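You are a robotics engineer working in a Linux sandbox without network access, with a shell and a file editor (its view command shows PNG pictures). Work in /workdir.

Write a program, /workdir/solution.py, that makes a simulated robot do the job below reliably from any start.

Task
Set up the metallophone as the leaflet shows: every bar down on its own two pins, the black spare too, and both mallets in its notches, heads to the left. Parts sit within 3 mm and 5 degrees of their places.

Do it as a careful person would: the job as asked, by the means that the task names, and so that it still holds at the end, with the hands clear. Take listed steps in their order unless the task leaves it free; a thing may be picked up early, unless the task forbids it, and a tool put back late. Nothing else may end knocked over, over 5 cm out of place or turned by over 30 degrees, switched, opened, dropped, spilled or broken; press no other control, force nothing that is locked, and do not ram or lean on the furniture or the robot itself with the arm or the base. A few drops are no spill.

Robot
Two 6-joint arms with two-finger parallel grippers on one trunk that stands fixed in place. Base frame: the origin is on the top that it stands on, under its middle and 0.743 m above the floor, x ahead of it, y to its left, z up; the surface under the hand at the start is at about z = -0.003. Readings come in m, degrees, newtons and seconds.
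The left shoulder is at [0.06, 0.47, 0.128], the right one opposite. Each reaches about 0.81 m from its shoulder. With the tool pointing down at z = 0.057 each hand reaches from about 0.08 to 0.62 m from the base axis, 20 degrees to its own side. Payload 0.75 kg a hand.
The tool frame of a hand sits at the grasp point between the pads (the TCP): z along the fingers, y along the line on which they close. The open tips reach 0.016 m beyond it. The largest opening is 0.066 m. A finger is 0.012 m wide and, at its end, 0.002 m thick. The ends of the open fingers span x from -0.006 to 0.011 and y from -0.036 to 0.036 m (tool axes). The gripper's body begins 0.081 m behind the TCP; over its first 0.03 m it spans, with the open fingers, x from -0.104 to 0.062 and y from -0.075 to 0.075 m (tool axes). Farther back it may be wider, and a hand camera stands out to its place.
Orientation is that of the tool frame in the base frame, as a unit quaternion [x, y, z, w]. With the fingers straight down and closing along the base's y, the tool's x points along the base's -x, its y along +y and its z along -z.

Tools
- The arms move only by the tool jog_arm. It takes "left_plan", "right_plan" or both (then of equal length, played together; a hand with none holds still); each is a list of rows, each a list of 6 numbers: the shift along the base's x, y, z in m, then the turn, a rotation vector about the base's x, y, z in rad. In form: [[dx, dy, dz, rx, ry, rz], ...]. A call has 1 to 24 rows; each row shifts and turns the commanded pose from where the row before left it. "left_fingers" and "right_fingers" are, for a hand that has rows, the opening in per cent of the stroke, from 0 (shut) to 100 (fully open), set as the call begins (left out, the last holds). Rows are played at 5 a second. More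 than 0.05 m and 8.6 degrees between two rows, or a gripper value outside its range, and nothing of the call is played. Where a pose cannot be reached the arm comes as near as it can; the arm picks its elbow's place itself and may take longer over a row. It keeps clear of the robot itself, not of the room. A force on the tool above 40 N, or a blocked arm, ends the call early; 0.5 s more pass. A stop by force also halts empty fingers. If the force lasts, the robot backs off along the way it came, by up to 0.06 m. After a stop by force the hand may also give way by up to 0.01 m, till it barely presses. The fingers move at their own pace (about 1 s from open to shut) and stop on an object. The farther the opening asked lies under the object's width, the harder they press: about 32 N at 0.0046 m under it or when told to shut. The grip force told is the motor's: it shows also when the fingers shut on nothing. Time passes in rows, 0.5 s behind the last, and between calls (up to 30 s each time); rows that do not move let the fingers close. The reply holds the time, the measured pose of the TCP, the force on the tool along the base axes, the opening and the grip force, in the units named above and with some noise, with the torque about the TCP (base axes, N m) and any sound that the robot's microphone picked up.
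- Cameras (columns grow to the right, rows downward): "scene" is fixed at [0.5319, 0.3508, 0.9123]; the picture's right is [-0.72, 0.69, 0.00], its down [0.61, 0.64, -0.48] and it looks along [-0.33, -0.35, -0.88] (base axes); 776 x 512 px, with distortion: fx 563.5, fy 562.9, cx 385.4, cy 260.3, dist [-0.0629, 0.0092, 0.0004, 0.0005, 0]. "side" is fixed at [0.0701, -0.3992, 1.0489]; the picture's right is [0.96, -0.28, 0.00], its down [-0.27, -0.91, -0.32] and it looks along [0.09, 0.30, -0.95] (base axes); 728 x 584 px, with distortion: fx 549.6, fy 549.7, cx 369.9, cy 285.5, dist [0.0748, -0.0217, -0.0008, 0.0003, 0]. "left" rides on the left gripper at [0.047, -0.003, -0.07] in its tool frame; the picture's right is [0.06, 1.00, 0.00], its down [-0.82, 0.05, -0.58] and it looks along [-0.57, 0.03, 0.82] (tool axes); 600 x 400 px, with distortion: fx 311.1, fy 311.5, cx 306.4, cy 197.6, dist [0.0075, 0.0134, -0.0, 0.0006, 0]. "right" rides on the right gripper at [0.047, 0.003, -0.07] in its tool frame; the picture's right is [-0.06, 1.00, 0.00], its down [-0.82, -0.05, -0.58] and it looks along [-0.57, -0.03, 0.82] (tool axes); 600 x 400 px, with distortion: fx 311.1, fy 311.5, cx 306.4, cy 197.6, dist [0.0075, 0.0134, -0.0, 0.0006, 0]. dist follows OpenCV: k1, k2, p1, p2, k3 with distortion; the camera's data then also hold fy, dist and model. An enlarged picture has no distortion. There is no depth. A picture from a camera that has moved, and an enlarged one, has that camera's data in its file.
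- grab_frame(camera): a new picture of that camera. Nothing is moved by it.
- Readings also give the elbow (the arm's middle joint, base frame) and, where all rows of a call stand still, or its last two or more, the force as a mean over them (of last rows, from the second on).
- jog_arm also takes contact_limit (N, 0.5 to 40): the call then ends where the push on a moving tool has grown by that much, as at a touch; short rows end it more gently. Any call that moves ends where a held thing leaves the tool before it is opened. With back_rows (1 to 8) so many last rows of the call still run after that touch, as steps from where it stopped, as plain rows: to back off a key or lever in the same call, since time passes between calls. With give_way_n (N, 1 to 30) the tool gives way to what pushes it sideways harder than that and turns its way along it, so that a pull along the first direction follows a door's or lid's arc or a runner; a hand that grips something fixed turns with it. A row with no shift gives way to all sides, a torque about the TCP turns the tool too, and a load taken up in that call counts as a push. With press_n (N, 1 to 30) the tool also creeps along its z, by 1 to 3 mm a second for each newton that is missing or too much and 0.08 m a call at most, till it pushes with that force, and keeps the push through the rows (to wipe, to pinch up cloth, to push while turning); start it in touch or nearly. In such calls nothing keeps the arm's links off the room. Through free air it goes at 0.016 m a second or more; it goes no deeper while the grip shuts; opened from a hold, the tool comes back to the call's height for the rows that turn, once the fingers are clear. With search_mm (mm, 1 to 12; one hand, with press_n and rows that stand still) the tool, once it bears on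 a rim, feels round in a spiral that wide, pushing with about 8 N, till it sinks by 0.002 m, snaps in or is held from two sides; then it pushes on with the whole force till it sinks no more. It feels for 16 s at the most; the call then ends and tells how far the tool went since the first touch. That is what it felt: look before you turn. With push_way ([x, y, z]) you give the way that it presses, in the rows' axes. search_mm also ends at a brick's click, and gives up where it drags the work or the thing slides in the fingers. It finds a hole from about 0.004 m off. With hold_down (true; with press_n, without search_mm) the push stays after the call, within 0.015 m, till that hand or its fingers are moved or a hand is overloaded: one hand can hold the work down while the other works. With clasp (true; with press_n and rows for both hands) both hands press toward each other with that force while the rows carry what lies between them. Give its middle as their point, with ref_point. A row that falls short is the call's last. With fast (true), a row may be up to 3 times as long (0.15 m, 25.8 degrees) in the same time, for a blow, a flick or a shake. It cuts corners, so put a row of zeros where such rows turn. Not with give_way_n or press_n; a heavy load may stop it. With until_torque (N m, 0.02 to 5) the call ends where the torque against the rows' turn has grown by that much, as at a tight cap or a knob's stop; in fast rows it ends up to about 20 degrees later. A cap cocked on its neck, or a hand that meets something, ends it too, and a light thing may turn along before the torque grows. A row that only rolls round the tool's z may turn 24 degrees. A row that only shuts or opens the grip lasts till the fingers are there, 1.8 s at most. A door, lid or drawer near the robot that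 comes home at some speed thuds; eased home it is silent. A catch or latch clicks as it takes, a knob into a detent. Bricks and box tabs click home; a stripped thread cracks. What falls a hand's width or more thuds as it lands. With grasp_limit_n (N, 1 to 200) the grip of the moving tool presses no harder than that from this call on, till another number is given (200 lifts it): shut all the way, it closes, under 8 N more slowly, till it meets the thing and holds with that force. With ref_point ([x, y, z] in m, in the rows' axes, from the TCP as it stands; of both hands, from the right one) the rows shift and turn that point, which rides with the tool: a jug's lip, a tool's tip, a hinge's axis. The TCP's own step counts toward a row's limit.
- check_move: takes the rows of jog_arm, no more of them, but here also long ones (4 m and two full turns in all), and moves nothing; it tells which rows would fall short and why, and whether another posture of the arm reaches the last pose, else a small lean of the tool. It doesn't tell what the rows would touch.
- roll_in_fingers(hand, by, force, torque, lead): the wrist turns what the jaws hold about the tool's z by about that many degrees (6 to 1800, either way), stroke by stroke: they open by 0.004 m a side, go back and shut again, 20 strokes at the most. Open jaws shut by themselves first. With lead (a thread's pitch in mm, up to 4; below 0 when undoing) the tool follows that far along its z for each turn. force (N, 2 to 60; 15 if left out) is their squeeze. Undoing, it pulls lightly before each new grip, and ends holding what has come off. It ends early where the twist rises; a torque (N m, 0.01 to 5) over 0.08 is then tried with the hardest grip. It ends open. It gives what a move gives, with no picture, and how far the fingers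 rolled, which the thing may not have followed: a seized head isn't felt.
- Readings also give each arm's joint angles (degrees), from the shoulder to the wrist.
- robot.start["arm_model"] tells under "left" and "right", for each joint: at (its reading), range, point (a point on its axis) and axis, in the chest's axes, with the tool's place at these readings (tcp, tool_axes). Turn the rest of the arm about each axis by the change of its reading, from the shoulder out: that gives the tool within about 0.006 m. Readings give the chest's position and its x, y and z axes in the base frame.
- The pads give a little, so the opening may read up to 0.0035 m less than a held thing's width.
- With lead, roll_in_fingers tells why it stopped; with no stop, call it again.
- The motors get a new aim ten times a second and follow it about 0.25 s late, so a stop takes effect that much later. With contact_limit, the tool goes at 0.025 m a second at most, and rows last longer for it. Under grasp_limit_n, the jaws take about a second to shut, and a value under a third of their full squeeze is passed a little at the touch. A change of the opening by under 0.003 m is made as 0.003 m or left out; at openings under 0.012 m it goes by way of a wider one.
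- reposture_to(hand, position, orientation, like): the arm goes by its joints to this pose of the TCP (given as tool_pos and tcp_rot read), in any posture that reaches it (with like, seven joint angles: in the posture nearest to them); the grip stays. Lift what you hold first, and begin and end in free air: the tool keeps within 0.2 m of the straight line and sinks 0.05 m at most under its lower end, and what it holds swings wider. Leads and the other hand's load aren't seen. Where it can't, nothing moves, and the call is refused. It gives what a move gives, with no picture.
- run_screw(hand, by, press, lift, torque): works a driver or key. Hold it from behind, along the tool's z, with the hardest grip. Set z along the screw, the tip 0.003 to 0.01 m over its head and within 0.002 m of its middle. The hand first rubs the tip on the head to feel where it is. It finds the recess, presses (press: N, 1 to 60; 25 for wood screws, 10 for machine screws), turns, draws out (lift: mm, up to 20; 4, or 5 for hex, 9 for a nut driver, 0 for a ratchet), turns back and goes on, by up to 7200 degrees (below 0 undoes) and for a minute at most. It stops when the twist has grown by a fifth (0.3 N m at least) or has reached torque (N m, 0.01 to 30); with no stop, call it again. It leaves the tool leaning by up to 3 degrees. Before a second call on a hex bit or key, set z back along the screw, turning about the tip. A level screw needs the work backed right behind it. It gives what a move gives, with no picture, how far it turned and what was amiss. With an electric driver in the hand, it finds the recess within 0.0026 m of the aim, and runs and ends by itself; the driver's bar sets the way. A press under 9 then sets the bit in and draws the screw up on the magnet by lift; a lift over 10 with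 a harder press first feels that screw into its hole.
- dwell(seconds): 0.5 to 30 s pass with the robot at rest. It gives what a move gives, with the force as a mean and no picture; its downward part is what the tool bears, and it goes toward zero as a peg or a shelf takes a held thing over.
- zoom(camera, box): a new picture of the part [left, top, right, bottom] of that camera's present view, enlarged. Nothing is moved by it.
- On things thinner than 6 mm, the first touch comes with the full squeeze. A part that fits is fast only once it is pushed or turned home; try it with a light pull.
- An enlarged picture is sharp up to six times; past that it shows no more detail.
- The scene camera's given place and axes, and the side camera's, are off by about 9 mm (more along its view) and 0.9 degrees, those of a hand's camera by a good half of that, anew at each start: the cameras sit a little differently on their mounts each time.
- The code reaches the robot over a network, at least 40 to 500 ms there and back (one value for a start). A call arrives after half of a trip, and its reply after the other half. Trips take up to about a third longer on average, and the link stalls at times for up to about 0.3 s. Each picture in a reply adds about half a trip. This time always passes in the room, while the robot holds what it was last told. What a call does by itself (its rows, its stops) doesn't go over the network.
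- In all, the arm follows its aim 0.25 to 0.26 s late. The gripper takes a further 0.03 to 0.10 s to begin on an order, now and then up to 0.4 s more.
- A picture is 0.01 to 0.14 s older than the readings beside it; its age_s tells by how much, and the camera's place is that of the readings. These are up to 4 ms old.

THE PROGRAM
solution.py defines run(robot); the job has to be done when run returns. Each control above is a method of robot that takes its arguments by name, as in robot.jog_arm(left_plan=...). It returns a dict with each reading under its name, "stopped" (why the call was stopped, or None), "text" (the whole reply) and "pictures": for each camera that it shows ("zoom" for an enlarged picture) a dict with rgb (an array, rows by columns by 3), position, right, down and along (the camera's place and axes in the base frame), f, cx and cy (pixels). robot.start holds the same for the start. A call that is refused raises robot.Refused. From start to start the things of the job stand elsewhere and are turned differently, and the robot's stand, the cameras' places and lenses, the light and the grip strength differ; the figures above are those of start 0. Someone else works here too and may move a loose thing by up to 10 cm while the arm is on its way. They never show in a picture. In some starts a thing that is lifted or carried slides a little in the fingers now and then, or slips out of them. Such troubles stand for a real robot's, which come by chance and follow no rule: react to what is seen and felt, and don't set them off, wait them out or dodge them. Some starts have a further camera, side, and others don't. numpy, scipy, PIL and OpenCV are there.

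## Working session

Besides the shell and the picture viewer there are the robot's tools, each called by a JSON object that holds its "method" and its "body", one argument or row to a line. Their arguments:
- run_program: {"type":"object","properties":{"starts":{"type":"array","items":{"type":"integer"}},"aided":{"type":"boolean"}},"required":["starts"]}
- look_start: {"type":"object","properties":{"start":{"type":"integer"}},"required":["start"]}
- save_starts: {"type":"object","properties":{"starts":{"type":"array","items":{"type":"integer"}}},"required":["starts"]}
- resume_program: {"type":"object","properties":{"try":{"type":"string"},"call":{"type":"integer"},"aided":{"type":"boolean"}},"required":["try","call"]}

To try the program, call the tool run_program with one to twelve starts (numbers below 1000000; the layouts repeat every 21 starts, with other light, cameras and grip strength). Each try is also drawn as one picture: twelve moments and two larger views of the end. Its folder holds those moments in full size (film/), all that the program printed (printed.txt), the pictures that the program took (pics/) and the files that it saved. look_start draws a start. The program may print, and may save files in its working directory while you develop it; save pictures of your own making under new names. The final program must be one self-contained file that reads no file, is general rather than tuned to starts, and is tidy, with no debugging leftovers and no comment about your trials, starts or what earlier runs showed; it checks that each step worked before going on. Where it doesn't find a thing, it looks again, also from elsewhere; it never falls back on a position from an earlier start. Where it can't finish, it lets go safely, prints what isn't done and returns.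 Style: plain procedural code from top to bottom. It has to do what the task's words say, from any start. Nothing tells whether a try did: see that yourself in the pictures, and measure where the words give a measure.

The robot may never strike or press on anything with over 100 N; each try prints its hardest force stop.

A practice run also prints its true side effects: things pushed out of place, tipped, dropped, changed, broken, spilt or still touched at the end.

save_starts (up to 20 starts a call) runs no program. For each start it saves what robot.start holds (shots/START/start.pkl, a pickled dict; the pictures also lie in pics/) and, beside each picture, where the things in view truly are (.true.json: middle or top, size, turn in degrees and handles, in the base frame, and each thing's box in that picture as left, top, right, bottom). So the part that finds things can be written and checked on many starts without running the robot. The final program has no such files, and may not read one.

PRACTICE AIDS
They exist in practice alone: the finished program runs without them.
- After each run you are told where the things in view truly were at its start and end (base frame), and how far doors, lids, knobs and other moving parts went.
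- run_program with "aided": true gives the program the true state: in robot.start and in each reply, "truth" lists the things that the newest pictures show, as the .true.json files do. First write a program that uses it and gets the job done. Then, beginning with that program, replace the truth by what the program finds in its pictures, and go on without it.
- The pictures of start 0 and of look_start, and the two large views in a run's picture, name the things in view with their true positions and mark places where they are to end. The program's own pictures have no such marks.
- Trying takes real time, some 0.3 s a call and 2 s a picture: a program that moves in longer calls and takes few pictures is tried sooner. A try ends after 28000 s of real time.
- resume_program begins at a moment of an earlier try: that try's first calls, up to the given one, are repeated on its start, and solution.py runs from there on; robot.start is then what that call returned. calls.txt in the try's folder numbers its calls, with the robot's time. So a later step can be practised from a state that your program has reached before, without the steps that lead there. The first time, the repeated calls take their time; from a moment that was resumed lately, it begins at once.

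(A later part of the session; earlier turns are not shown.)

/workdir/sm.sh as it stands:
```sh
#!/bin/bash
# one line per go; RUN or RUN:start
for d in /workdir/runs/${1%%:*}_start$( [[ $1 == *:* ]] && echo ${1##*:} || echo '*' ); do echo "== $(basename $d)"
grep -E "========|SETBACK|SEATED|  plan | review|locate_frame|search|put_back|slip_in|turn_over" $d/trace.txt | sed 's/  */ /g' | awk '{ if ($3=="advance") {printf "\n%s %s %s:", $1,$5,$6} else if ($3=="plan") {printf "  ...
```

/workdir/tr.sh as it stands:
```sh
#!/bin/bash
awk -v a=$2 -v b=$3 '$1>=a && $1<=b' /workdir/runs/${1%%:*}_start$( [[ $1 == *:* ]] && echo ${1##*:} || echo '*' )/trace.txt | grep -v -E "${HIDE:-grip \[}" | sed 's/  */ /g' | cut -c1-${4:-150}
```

{"method": "run_program", "body": {
  "starts": [23,24,25,30]
}}

```text
start 23: the program ran to its end; ended at 1051 s after 485 calls; force stops 0; side effects: none; picture: runs/024_start23/film.png
truly, at the start (base frame, m): metallophone frame middle [0.282, 0.036, 0.025], turned -77.0 degrees; long red bar middle [0.392, 0.374, 0.014], turned 5.0 degrees; long orange bar middle [0.182, -0.278, 0.014], turned -22.0 degrees; long yellow bar middle [0.526, 0.386, 0.014], turned 5.0 degrees; long green bar middle [0.349, -0.345, 0.014], turned -22.0 degrees; long teal bar middle [0.302, 0.366, 0.014], turned 5.0 degrees; long blue bar middle [0.266, -0.311, 0.014], turned -22.0 degrees; long purple bar middle [0.571, 0.39, 0.014], turned 5.0 degrees; short red bar middle [0.308, -0.328, 0.014], turned -22.0 degrees; short orange bar middle [0.437, 0.378, 0.014], turned 5.0 degrees; short yellow bar middle [0.14, -0.262, 0.014], turned -22.0 degrees; short green bar middle [0.391, -0.361, 0.014], turned -22.0 degrees; short teal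 bar middle [0.347, 0.37, 0.014], turned 5.0 degrees; short blue bar middle [0.258, -0.253, 0.011], turned 165.0 degrees; spare black bar middle [0.481, 0.382, 0.014], turned 5.0 degrees; ball mallet middle [0.481, 0.08, 0.017], turned -88.0 degrees
truly, at the end (base frame, m): metallophone frame middle [0.282, 0.038, 0.025], turned -77.0 degrees; long red bar middle [0.272, 0.202, 0.042], turned -78.0 degrees; long orange bar middle [0.278, 0.176, 0.042], turned -77.0 degrees; long yellow bar middle [0.285, 0.151, 0.042], turned -77.0 degrees; long green bar middle [0.29, 0.124, 0.042], turned -77.0 degrees; long teal bar middle [0.297, 0.098, 0.042], turned -77.0 degrees; long blue bar middle [0.303, 0.071, 0.042], turned -77.0 degrees; long purple bar middle [0.308, 0.045, 0.042], turned -77.0 degrees; short red bar middle [0.315, 0.019, 0.042], turned -77.0 degrees; short orange bar middle [0.321, -0.007, 0.042], turned -77.0 degrees; short yellow bar middle [0.327, -0.034, 0.042], turned -77.0 degrees; short green bar middle [0.333, -0.06, 0.042], turned -77.0 degrees; short teal bar middle [0.339, -0.086, 0.042], turned -77.0 degrees; short blue bar middle [0.346, -0.114, 0.042], turned -77.0 degrees; spare black bar middle [0.408, -0.048, 0.022], turned -167.0 degrees; ball mallet middle [0.212, 0.021, 0.024], turned -77.0 degrees
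Setback: the left arm does not reach there
Setback: the left arm does not reach there
The metallophone is set up.
setbacks 2 calls 485 pics 151 robot time 1048 real 1309

start 24: the program ran to its end; ended at 1895 s after 775 calls; force stops 0; side effects: none; picture: runs/024_start24/film.png
truly, at the start (base frame, m): metallophone frame middle [0.244, 0.012, 0.02], turned 91.0 degrees; long red bar middle [0.415, 0.34, 0.01], turned 12.0 degrees; long orange bar middle [0.273, -0.321, 0.01], turned 3.0 degrees; long yellow bar middle [0.547, 0.369, 0.01], turned 12.0 degrees; long green bar middle [0.453, -0.313, 0.01], turned 3.0 degrees; long teal bar middle [0.327, 0.321, 0.01], turned 12.0 degrees; long blue bar middle [0.363, -0.317, 0.01], turned 3.0 degrees; long purple bar middle [0.591, 0.379, 0.01], turned 12.0 degrees; short red bar middle [0.408, -0.315, 0.01], turned 3.0 degrees; short orange bar middle [0.459, 0.35, 0.01], turned 12.0 degrees; short yellow bar middle [0.228, -0.323, 0.01], turned 3.0 degrees; short green bar middle [0.498, -0.311, 0.01], turned 3.0 degrees; short teal bar middle [0.371, 0.33, 0.01], turned 12.0 degrees; short blue bar middle [0.345, -0.406, -0.003], turned 17.0 degrees; spare black bar middle [0.503, 0.359, 0.01], turned 12.0 degrees; ball mallet middle [0.482, 0.081, 0.013], turned -93.0 degrees
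truly, at the end (base frame, m): metallophone frame middle [0.243, 0.011, 0.02], turned 91.0 degrees; long red bar middle [0.218, -0.152, 0.038], turned 91.0 degrees; long orange bar middle [0.217, -0.125, 0.038], turned 91.0 degrees; long yellow bar middle [0.217, -0.098, 0.038], turned 91.0 degrees; long green bar middle [0.218, -0.071, 0.038], turned 91.0 degrees; long teal bar middle [0.217, -0.044, 0.038], turned 91.0 degrees; long blue bar middle [0.216, -0.017, 0.038], turned 91.0 degrees; long purple bar middle [0.217, 0.01, 0.038], turned 91.0 degrees; short red bar middle [0.215, 0.037, 0.038], turned 91.0 degrees; short orange bar middle [0.215, 0.064, 0.038], turned 91.0 degrees; short yellow bar middle [0.215, 0.091, 0.038], turned 91.0 degrees; short green bar middle [0.216, 0.118, 0.038], turned 90.0 degrees; short teal bar middle [0.215, 0.145, 0.038], turned 91.0 degrees; short blue bar middle [0.213, 0.173, 0.038], turned 90.0 degrees; spare black bar middle [0.137, 0.123, 0.018], turned 1.0 degrees; ball mallet middle [0.316, 0.013, 0.02], turned 91.0 degrees
Setback: the frame is not where it was
Setback: the frame is not where it was
Setback: the frame is not where it was
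Setback: the frame is not where it was
The metallophone is set up.
setbacks 4 calls 775 pics 254 robot time 1895 real 2217

start 25: the program ran to its end; ended at 1693 s after 662 calls; force stops 0; side effects: none; picture: runs/024_start25/film.png
truly, at the start (base frame, m): metallophone frame middle [0.341, -0.079, 0.024], turned 103.0 degrees; long red bar middle [0.259, 0.265, 0.013], turned 4.0 degrees; long orange bar middle [0.321, -0.441, 0.013], turned -4.0 degrees; long yellow bar middle [0.394, 0.274, 0.013], turned 4.0 degrees; long green bar middle [0.501, -0.453, 0.013], turned -4.0 degrees; long teal bar middle [0.169, 0.259, 0.013], turned 4.0 degrees; long blue bar middle [0.411, -0.447, 0.013], turned -4.0 degrees; long purple bar middle [0.439, 0.276, 0.013], turned 4.0 degrees; short red bar middle [0.456, -0.45, 0.013], turned -4.0 degrees; short orange bar middle [0.304, 0.268, 0.013], turned 4.0 degrees; short yellow bar middle [0.276, -0.438, 0.013], turned -4.0 degrees; short green bar middle [0.546, -0.456, 0.013], turned -4.0 degrees; short teal bar middle [0.214, 0.262, 0.013], turned 4.0 degrees; short blue bar middle [0.366, -0.444, 0.013], turned -4.0 degrees; spare black bar middle [0.349, 0.271, 0.013], turned 4.0 degrees; ball mallet middle [0.522, -0.074, 0.016], turned -88.0 degrees
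truly, at the end (base frame, m): metallophone frame middle [0.341, -0.079, 0.024], turned 103.0 degrees; long red bar middle [0.35, -0.243, 0.041], turned 103.0 degrees; long orange bar middle [0.345, -0.216, 0.041], turned 103.0 degrees; long yellow bar middle [0.338, -0.19, 0.041], turned 103.0 degrees; long green bar middle [0.331, -0.163, 0.041], turned 103.0 degrees; long teal bar middle [0.327, -0.138, 0.041], turned 103.0 degrees; long blue bar middle [0.32, -0.11, 0.041], turned 103.0 degrees; long purple bar middle [0.314, -0.086, 0.041], turned 103.0 degrees; short red bar middle [0.309, -0.058, 0.041], turned 103.0 degrees; short orange bar middle [0.302, -0.033, 0.041], turned 103.0 degrees; short yellow bar middle [0.296, -0.006, 0.041], turned 103.0 degrees; short green bar middle [0.291, 0.02, 0.041], turned 103.0 degrees; short teal bar middle [0.285, 0.047, 0.041], turned 103.0 degrees; short blue bar middle [0.278, 0.074, 0.041], turned 103.0 degrees; spare black bar middle [0.214, 0.008, 0.021], turned 13.0 degrees; ball mallet middle [0.442, -0.056, 0.023], turned 103.0 degrees
Setback: the frame is not where it was
Setback: the frame is not where it was
The metallophone is set up.
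setbacks 2 calls 662 pics 218 robot time 1688 real 2070

start 30: the program ran to its end; ended at 1126 s after 476 calls; force stops 0; side effects: none; picture: runs/024_start30/film.png
truly, at the start (base frame, m): metallophone frame middle [0.26, 0.041, 0.024], turned 0.0 degrees; long red bar middle [0.325, 0.344, 0.014], turned 17.0 degrees; long orange bar middle [0.198, -0.215, 0.014], turned -22.0 degrees; long yellow bar middle [0.454, 0.383, 0.014], turned 17.0 degrees; long green bar middle [0.365, -0.283, 0.014], turned -22.0 degrees; long teal bar middle [0.239, 0.317, 0.014], turned 17.0 degrees; long blue bar middle [0.282, -0.249, 0.014], turned -22.0 degrees; long purple bar middle [0.497, 0.397, 0.014], turned 17.0 degrees; short red bar middle [0.324, -0.266, 0.014], turned -22.0 degrees; short orange bar middle [0.368, 0.357, 0.014], turned 17.0 degrees; short yellow bar middle [0.157, -0.199, 0.014], turned -22.0 degrees; short green bar middle [0.407, -0.299, 0.014], turned -22.0 degrees; short teal bar middle [0.282, 0.33, 0.014], turned 17.0 degrees; short blue bar middle [0.228, -0.311, 0.006], turned -15.0 degrees; spare black bar middle [0.411, 0.37, 0.014], turned 17.0 degrees; ball mallet middle [0.494, 0.008, 0.016], turned -97.0 degrees
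truly, at the end (base frame, m): metallophone frame middle [0.259, 0.041, 0.024], turned 0.0 degrees; long red bar middle [0.097, 0.069, 0.042], turned 0.0 degrees; long orange bar middle [0.124, 0.069, 0.042], turned 0.0 degrees; long yellow bar middle [0.151, 0.068, 0.042], turned 0.0 degrees; long green bar middle [0.178, 0.069, 0.042], turned 0.0 degrees; long teal bar middle [0.205, 0.068, 0.042], turned 0.0 degrees; long blue bar middle [0.232, 0.069, 0.042], turned 0.0 degrees; long purple bar middle [0.259, 0.068, 0.042], turned 0.0 degrees; short red bar middle [0.286, 0.068, 0.042], turned 0.0 degrees; short orange bar middle [0.313, 0.069, 0.042], turned -1.0 degrees; short yellow bar middle [0.34, 0.068, 0.042], turned 0.0 degrees; short green bar middle [0.367, 0.069, 0.042], turned 0.0 degrees; short teal bar middle [0.394, 0.067, 0.042], turned 0.0 degrees; short blue bar middle [0.421, 0.067, 0.042], turned 0.0 degrees; spare black bar middle [0.373, 0.144, 0.022], turned -90.0 degrees; ball mallet middle [0.26, -0.031, 0.023], turned 0.0 degrees
The metallophone is set up.
setbacks 0 calls 476 pics 152 robot time 1122 real 1387
```

```bash
cd /workdir; ./sm.sh 024; cat runs/024_start30/printed.txt | head -5
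```

```text
== 024_start23

426 first mallet: search L+ L+ inT [449 left arm does not reach there]
449 first mallet: R+ OK
452 second mallet: L+ L+ inT [477 left arm does not reach there]
477 second mallet: R+ OK review locate_frame
== 024_start24

482 second mallet: L+ L+ [503 frame is not where it was]
503 second mallet: locate_frame [524 frame is not where it was]
524 second mallet: put_back locate_frame search L+ L+ [569 frame is not where it was]
569 second mallet: locate_frame [590 frame is not where it was]
590 second mallet: put_back locate_frame search L+ L+ inT
643 second mallet: L+ L+ inT
672 second mallet: L+ L+ inT
701 second mallet: L+ L+ inT
728 second mallet: L+ L+ inT review locate_frame
758 second mallet: R+ OK
== 024_start25

502 second mallet: R+ R+ inF inF inF inF inF inF [571 frame is not where it was]
571 second mallet: locate_frame [604 frame is not where it was]
604 second mallet: put_back locate_frame search R+ R+ inT OK review locate_frame
== 024_start30

118 long green: R- R- inF inT OK
300 short green: R- R- inF inT OK
443 second mallet: L+ L+ inT OK review locate_frame
The metallophone is set up.
setbacks 0 calls 476 pics 152 robot time 1122 real 1387
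```

```bash
cd /workdir && HIDE="spot|worth|grip " ./tr.sh 024:24 494 516 120; echo ...;  HIDE="spot|worth|grip |go l|down l" ./tr.sh 024:24 632 646 120
```

```text
 494 1209.2 go l [522.4 130.9 32.8] left [-0.5 -3. 1.8] [-0.5 0.1 -0.6] w 26.6
 495 1209.2 fit#306 ball sup 0.94 n 67 off 0.2 [-0.3 0.1 0.2] [0.1 0. 0. ] 1.0 0.8
 495 1209.2 tip [-0.8 85.2 -3.5] True
 497 1214.0 go l [522.3 128.4 56.7] left [-1.3 0.4 0.3] [-0. 0. -0.1] w 5.3
 498 1215.7 go l [521. 128.8 112. ] left [ 1.5 -1. 0.2] [0.1 0.2 0.3] w 5.3
 498 1215.7 deliver
 500 1226.0 travel l [351.6 -4.7 111.7] left [-5. 2. 11.5] [ 0.1 0.5 -0.3] w 5.3
 501 1226.0 fit#307 ball sup 0.97 n 65 off 0.3 [0.2 0.1 0. ] [-0.2 0. 0.2] 1.0 0.9
 501 1226.0 fit#308 frame sup 0.81 n 57 off 1.2 [ 0.3 -3.6 -0.2] [-0.1 -0.2 0.1] 
 501 1226.0 seat_load
 502 1231.3 down l [351.2 -2.4 51.4] left [ 3. -0.2 -1.5] [-0.1 0.1 -0.1] w 5.3
 503 1231.3 fit#309 ball sup 0.99 n 65 off 0.4 [-0. 0. 0.1] [-0.1 -0. -0.2] 1.0 0.9
 503 1231.3 fit#310 frame sup 0.40 n 21 off 0.8 [ 0.2 -0.9 1.3] [ 0. -0.2 0.1] 
 503 1231.3 fit#311 frame sup 0.17 n 7 off 2.5 [ -4.1 7. -15. ] [-0.7 -2.2 -1.9] 
 503 1231.3 SETBACK the frame is not where it was
 503 1231.3 advance ======== second mallet
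 503 1231.3 locate_frame
 504 1235.2 go l [353.8 -2.7 111. ] left [-0.9 -1.1 -0.9] [-0.1 0.4 -0.4] w 5.3
 505 1239.4 travel l [328.1 437.2 220. ] left [-1.4 1.2 1.2] [0.6 0.5 0.9] w 5.3
 506 1239.4 fit#312 frame sup 0.68 n 162 off 2.3 [-1.6 0.8 -8.9] [-0.3 -1.9 0.5] 
 506 1239.4 fit#313 frame sup 0.36 n 103 off 1.9 [-4.1 -0.1 -6.3] [-0.2 1.9 0.1] 
 506 1239.4 fit#314 frame sup 0.38 n 110 off 2.6 [-5. -5. -4.1] [-0.2 2.3 -1.3] 
 506 1239.4 fit#315 frame sup 0.29 n 72 off 1.0 [ 5.5 0.1 -0.8] [-0.1 0.4 -0.9] 
 506 1239.4 calibrate
 507 1247.3 travel l [246.7 25.9 200. ] left [ 1.9 -0.1 -0.7] [-0.2 0.1 0.1] w 5.3
 508 1247.3 fit#316 frame sup 0.83 n 122 off 0.4 [-3.1 -0.8 -1.1] [ 0.4 0.2 -0.1] 
 509 1250.7 travel l [292.1 47.8 160. ] left [ 1.9 -0.4 -1.3] [-0.3 -0.1 0.1] w 5.3
 510 1250.7 fit#317 frame sup 0.77 n 127 off 0.7 [0.7 1.2 0.1] [-0.2 0.2 0.1] 
 511 1254.0 travel l [246.7 25.9 130. ] left [-0.4 -3.4 -0.5] [-0.4 -0.1 -0.2] w 5.3
 512 1254.0 fit#318 frame sup 0.79 n 133 off 0.8 [-0.5 -1.9 -0.4] [ 0.2 -0.2 0.1] 
 512 1254.0 mount [ 1.3 2.8 -12.2] offset [-1.4 -3. 3.1 0.7 0. -2.1]
 512 1254.0 calibrate
 513 1258.9 travel l [328.1 437.2 220. ] left [-2.1 3.6 -0.4] [ 0. 0.2 -0.2] w 5.3
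 514 1263.2 travel r [204.4 -86.4 200. ] left [0.5 1.8 1.9] [ 0.4 -0.4 0. ] w 65.8
 515 1263.2 fit#319 frame sup 0.77 n 332 off 1.1 [ 3.5 -1.6 10.2] [0.1 0. 0.2] 
 516 1266.6 travel r [257.2 -76.8 160. ] left [ 2.4 -0. -0.2] [ 0.7 -0. 0.4] w 65.8
...
 633 1576.8 fit#386 ball sup 0.99 n 38 off 0.1 [-0. -0.1 -0. ] [ 0. 0. -0.] 1.0 1.0
 633 1576.8 fit#387 frame sup 0.78 n 21 off 0.4 [ 0.2 0.3 -0. ] [ 0. -0.1 0. ] 
 633 1576.8 misfit 1.52 [13.1 13.1]
 635 1581.9 fit#388 ball sup 0.99 n 38 off 0.1 [-0. -0.1 -0.1] [ 0. 0. -0.] 1.0 1.0
 635 1581.9 fit#389 frame sup 0.79 n 22 off 0.2 [-0. -0. -0.2] [-0. -0. -0.] 
 635 1581.9 misfit 0.87 [12.9 12.7]
 637 1585.7 fit#390 ball sup 0.97 n 35 off 0.8 [-0.3 0.9 -1.2] [ 0.9 -0. -0.2] 1.0 0.9
 637 1585.7 fit#391 frame sup 0.85 n 17 off 0.4 [ 0.2 -0.2 0.6] [-0. 0. -0.] 
 637 1585.7 misfit 0.36 [-0.3 1.8]
 638 1588.6 slip_in True
 638 1588.6 let_go
 641 1595.5 inspect
 642 1598.0 travel l [352.5 87.9 103.8] left [ 2.1 1.2 -0.9] [-0. -0. 0.8] w 66.1
 643 1598.0 fit#392 frame sup 0.68 n 130 off 2.1 [ 0.2 5.3 -2.3] [-0.3 -0. 0. ] 
 643 1598.0 fit#393 frame sup 0.69 n 134 off 0.9 [-0.6 6.2 -3.2] [-0.3 0.3 0.3] 
 643 1598.0 misfit 0.31 [-0.5 1.1]
 643 1598.0 fit#394 ball sup 0.93 n 42 off 0.9 [-0.9 1.7 -0.1] [ 0. -0. 0.2] 0.9 0.9
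 643 1598.0 misfit 2.21 [-0.1 0. ]
 643 1598.0 fit#395 ball sup 0.84 n 36 off 0.2 [-0.2 -0. 0. ] [-0. -0. -0.] 0.9 0.7
 643 1598.0 misfit 0.73 [0. 0.]
 643 1598.0 misfit 0.73 [0. 0.]
 643 1598.0 at [351. -81.4 27.2] yaw 0.7 tilt 0.0 
 643 1598.0 advance ======== second mallet
 643 1598.0 plan left cost 1.2 way 1 place 60 open 27 lean 10 seat
 643 1598.0 inspect
 644 1603.1 travel l [348.8 90. 104.2] left [1.9 0.8 1.2] [-0.1 -0.1 -0.1] w 66.1
 645 1603.1 fit#396 frame sup 0.73 n 119 off 0.9 [ 2.2 -0.1 -2.1] [-0.1 -0.5 -0.1] 
 645 1603.1 misfit 2.21 [-0.1 0. ]
 645 1603.1 fit#397 ball sup 1.00 n 44 off 1.2 [-1.1 2.4 -0.1] [ 0. -0. 0.4] 1.0 1.0
 645 1603.1 misfit 3.32 [-0.1 0. ]
 645 1603.1 fit#398 ball sup 0.98 n 43 off 0.4 [-0.2 0.1 -0. ] [0. 0. 0.2] 1.0 1.0
 645 1603.1 misfit 1.02 [-0. 0.]
 645 1603.1 misfit 1.02 [-0. 0.]
 645 1603.1 at [350.7 -80.7 27.2] yaw 0.9 tilt 0.0 
 645 1603.1 plan left cost 1.2 way 1 place 60 open 27 lean 10 seat
 645 1603.1 take
 646 1606.9 travel l [349.8 -21.4 104.2] left [-1.1 1. -1. ] [ 0.2 0.2 -0.1] w 66.1
```

```bash
cd /workdir && python3 vw.py 024:24 3 0.85 307+308 309+310 390+391 394+392 397+396; grep -E "^ *(672|674|701|703|728|730|755|756|757|758|77[0-9]) .*(misfit|  at )" runs/024_start24/trace.txt | sed 's/  */ /g' | awk '{printf "%s:%s ", $1, ($3=="at"? $4" "$5" "$6"\n":$4)}'
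```

```text
(254, 254)
672:0.28 672:2.99 672:0.97 672:0.97 672:[350.6 -81.3 27.3]
 674:2.99 674:2.91 674:1.11 674:1.11 674:[350.5 -81.2 27.2]
 701:1.09 701:3.97 701:1.07 701:1.07 701:[350.2 -80.1 27.2]
 703:3.97 703:3.84 703:1.11 703:1.11 703:[350.2 -80.2 27.2]
 728:1.22 728:4.29 728:1.14 728:1.14 728:[350.7 -79.6 27.2]
 730:4.29 730:4.04 730:1.14 730:1.14 730:[350.8 -79.8 27.2]
 755:0.84 755:2.75 755:1.11 755:1.11 755:[351. -81.9 27.3]
 758:1.06 758:1.06 758:1.52 758:1.52 758:1.43 758:1.43 758:1.45 758:1.45 758:1.14 758:1.14 758:0.88 758:0.88 758:1.59 758:1.59 758:1.16 758:1.16 758:1.30 758:1.30 758:1.34 758:1.34 758:1.38 758:1.38 758:1.27 758:1.27 758:1.24 758:1.24 758:1.39 758:1.39 758:0.82 758:0.82 774:2.50 774:0.78 774:0.65 774:0.65 774:[351. -82.8 27.3]
 
```

View /workdir/m0.png

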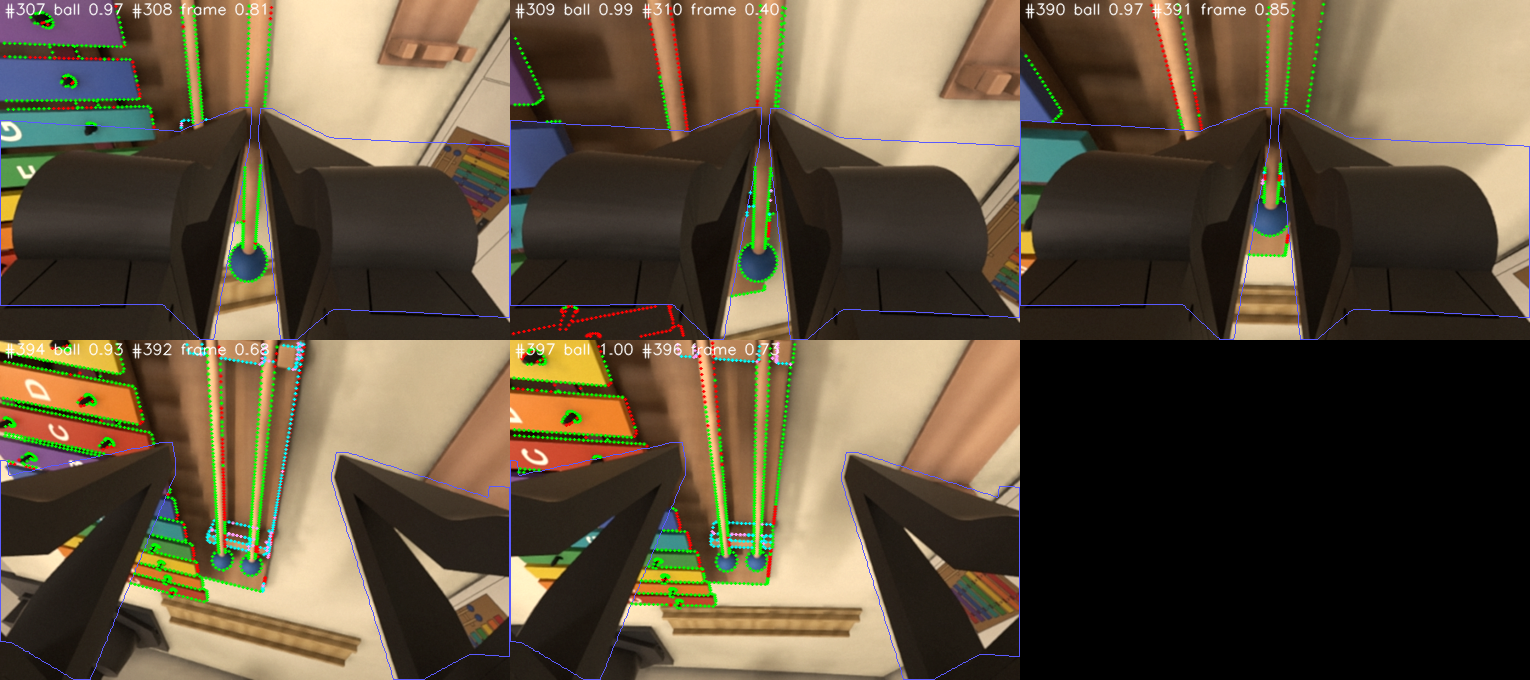

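```bash
cd /workdir && HIDE="spot|worth|grip |fit#|slip_in|down r" ./tr.sh 024:25 514 571 100 | awk '{$2="";print}' | paste - - | cut -c1-190; grep -E " plan " runs/024_start25/trace.txt | tail -5 | sed 's/  */ /g';  grep -E " plan " runs/024_start23/trace.txt | tail -6| sed 's/  */ /g'; grep -h mount runs/02[34]*/trace.txt | sed 's/.*mount//; s/offset.*//' | uniq | sort -u | tr -d '\n'
```

```text
514  go r [525.4 -73.3 110.9] left [0.4 0.9 3.9] [ 0.3 -0.5 0.1] w 5.3	514  deliver
516  travel r [450.8 -68. 110.7] left [-5. 2.8 8.8] [ 0.8 -0.4 -0.3] w 5.3	517  seat_load
519  misfit 2.83 [ 8.6 10.8]	521  misfit 1.33 [12.4 11.2]
522  go r [451.4 -69.8 37.4] left [-0.7 1.6 1.5] [ 0.2 0.2 -0. ] w 5.3	523  misfit 1.97 [0.6 4. ]
524  go r [451.5 -69.7 37. ] left [-0.6 1.4 1.5] [ 0.5 -0.5 0.4] w 5.3	525  misfit 2.20 [0.7 4.2]
526  go r [450.6 -68.1 53.2] left [-0.7 -1.3 -4.2] [-0.6 0.3 0.2] w 5.3	529  misfit 3.35 [11.1 12.2]
531  misfit 0.85 [12.9 12.8]	532  go r [450.8 -69.4 36.6] left [0.1 0.3 1.8] [ 0.2 -0.3 -0.1] w 5.3
533  misfit 1.13 [0.9 5.5]	534  go r [450.8 -68.6 53. ] left [-2.3 -0.5 -3.4] [-0.2 0.6 0.6] w 5.3
537  misfit 1.34 [12.6 12.4]	538  go r [451.7 -68.9 37.2] left [1.8 0.7 8.7] [ 0.1 -1. -0.1] w 5.3
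539  misfit 2.37 [ 8. 11.9]	540  go r [453.5 -68.1 53.3] left [-1.2 0.9 -5. ] [0. 0.4 0.2] w 5.3
543  misfit 0.34 [8.7 9.1]	544  go r [451.4 -68.8 36.5] left [0.5 0.3 2.5] [ 0.3 -0.1 0.3] w 5.3
545  misfit 1.05 [1.9 5. ]	546  go r [451.5 -68.7 36.3] left [-0.3 0.6 1.9] [ 0.2 -0.4 0. ] w 5.3
547  misfit 1.42 [0.9 6.1]	548  go r [451.1 -67.9 52.9] left [-1.5 0.1 -4.4] [-0.4 0.6 0.1] w 5.3
551  misfit 2.98 [10.6 10.7]	553  misfit 0.32 [13.5 13.8]
554  go r [450.4 -68.4 35.5] left [0.8 0.6 2.9] [ 0.2 -0.6 -0.1] w 5.3	555  misfit 1.52 [1.3 8. ]
556  go r [451. -67.6 52.4] left [-0.6 -0. -4.1] [-0.5 0.6 0.3] w 5.3	559  misfit 1.61 [12.4 13.6]
560  go r [452.6 -67.8 36.2] left [-1.2 1.4 1.6] [ 0.1 -0.3 0.4] w 5.3	561  misfit 3.89 [0.8 6.2]
562  go r [451.3 -66.1 52.6] left [ 0.7 0.6 -1.6] [-0.4 0.1 -0.1] w 5.3	565  misfit 2.94 [11.8 15. ]
567  misfit 1.65 [10. 9.7]	568  go r [451.1 -67.6 34.7] left [0.6 0.2 3.2] [ 0.1 -0.4 0.2] w 5.5
569  misfit 1.12 [1.4 9.3]	570  go r [451.5 -67.1 51.9] left [-0. -0.1 -2.8] [ 0.1 -0.2 0.1] w 5.3
571  SETBACK the frame is not where it was	571  advance ======== second mallet
571  locate_frame	
 478 1214.2 plan right cost 2.7 way 1 place 104 open 20 lean 24 seat
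 502 1275.0 plan right cost 2.9 way 1 place 104 open 27 lean 16 seat
 505 1286.6 plan right cost 2.6 way 1 place 104 open 27 lean 16 seat
 629 1606.6 plan right cost 4.2 way 1 place 126 open 12 lean 24 seat
 631 1613.8 plan right cost 3.0 way 1 place 126 open 12 lean 12 seat
 428 906.3 plan left cost 1.7 way 1 place 60 open 27 lean 0 seat
 430 913.4 plan left cost 1.1 way 1 place 60 open 27 lean 0 seat
 449 949.4 plan right cost 1.4 way 1 place 82 open 20 lean 0 seat
 452 961.0 plan left cost 2.2 way 1 place 60 open 27 lean 10 seat
 455 972.2 plan left cost 1.6 way 1 place 60 open 27 lean 10 seat
 477 1022.9 plan right cost 1.4 way 1 place 82 open 27 lean 0 seat
 [  1.3   2.8 -12.2]  [  4.8   1.7 -13.6]  [ 0.2 -5.5 -1.9]  [ 1.2 -3.7 -5. ]  [ 1.9 -2.2 -6.4]  [ 2.7 -5.4  2.4]  [ 4. -4. -6.]  [-0.2 -4.4 -6.8]  [-2.2  7.1  4.1]  [-3.7  1.  -3.9]  [-4.2  7.6 -7.9]  [-5.  -1.7  7.5] 
```

```bash
cd /workdir && grep -E "^ *(523|533|539|555|571) .*fit#" runs/024_start25/trace.txt | sed 's/  */ /g' | cut -c1-120;  python3 vw.py 024:25 3 0.85 $(for n in 523 533 539 555 571 517; do grep -E "^ *$n .*fit#" runs/024_start25/trace.txt | awk '{k=substr($3,5); if(!s[$4]++) printf "%s%s",(c++?"+":""),k} END{printf " "}'; done)
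```

```text
 523 1333.4 fit#299 ball sup 0.94 n 58 off 0.6 [-0.1 0.1 -1.3] [ 0.9 0. -0.1] 1.0 0.8
 523 1333.4 fit#300 frame sup 0.81 n 14 off 0.2 [0. 0. 0.2] [0. 0.1 0. ] 
 533 1356.0 fit#309 ball sup 0.95 n 58 off 1.1 [-0.5 0.3 -2.1] [ 1.5 0. -0.3] 1.0 0.8
 533 1356.0 fit#310 frame sup 0.74 n 11 off 0.4 [-0.2 -0.4 -0.2] [-0. 0. -0.1] 
 539 1369.7 fit#315 ball sup 0.96 n 62 off 1.1 [-0.3 0.4 -2.2] [ 1.6 0. -0.1] 1.0 0.9
 539 1369.7 fit#316 frame sup 0.80 n 9 off 0.3 [ 0.1 -0. -0.4] [-0. -0. -0.1] 
 555 1405.7 fit#332 ball sup 0.94 n 46 off 1.7 [-1. 0.5 -3.3] [ 2.4 -0. -0.6] 1.0 0.8
 555 1405.7 fit#333 frame sup 0.68 n 11 off 0.4 [ 0. 0.2 -0.2] [-0. -0. -0.1] 
 555 1405.7 fit#334 frame sup 0.86 n 12 off 0.4 [-1.8 0.2 1.2] [ 0.7 -0.2 0.4] 
 571 1445.2 fit#351 ball sup 0.90 n 40 off 0.5 [ 0.2 0. -0.2] [-0.2 0. -0. ] 1.0 0.8
 571 1445.2 fit#352 frame sup 0.99 n 4 off 0.2 [ 0.2 -0.2 0. ] [ 0. -0.1 0.1] 
(218, 218)
```

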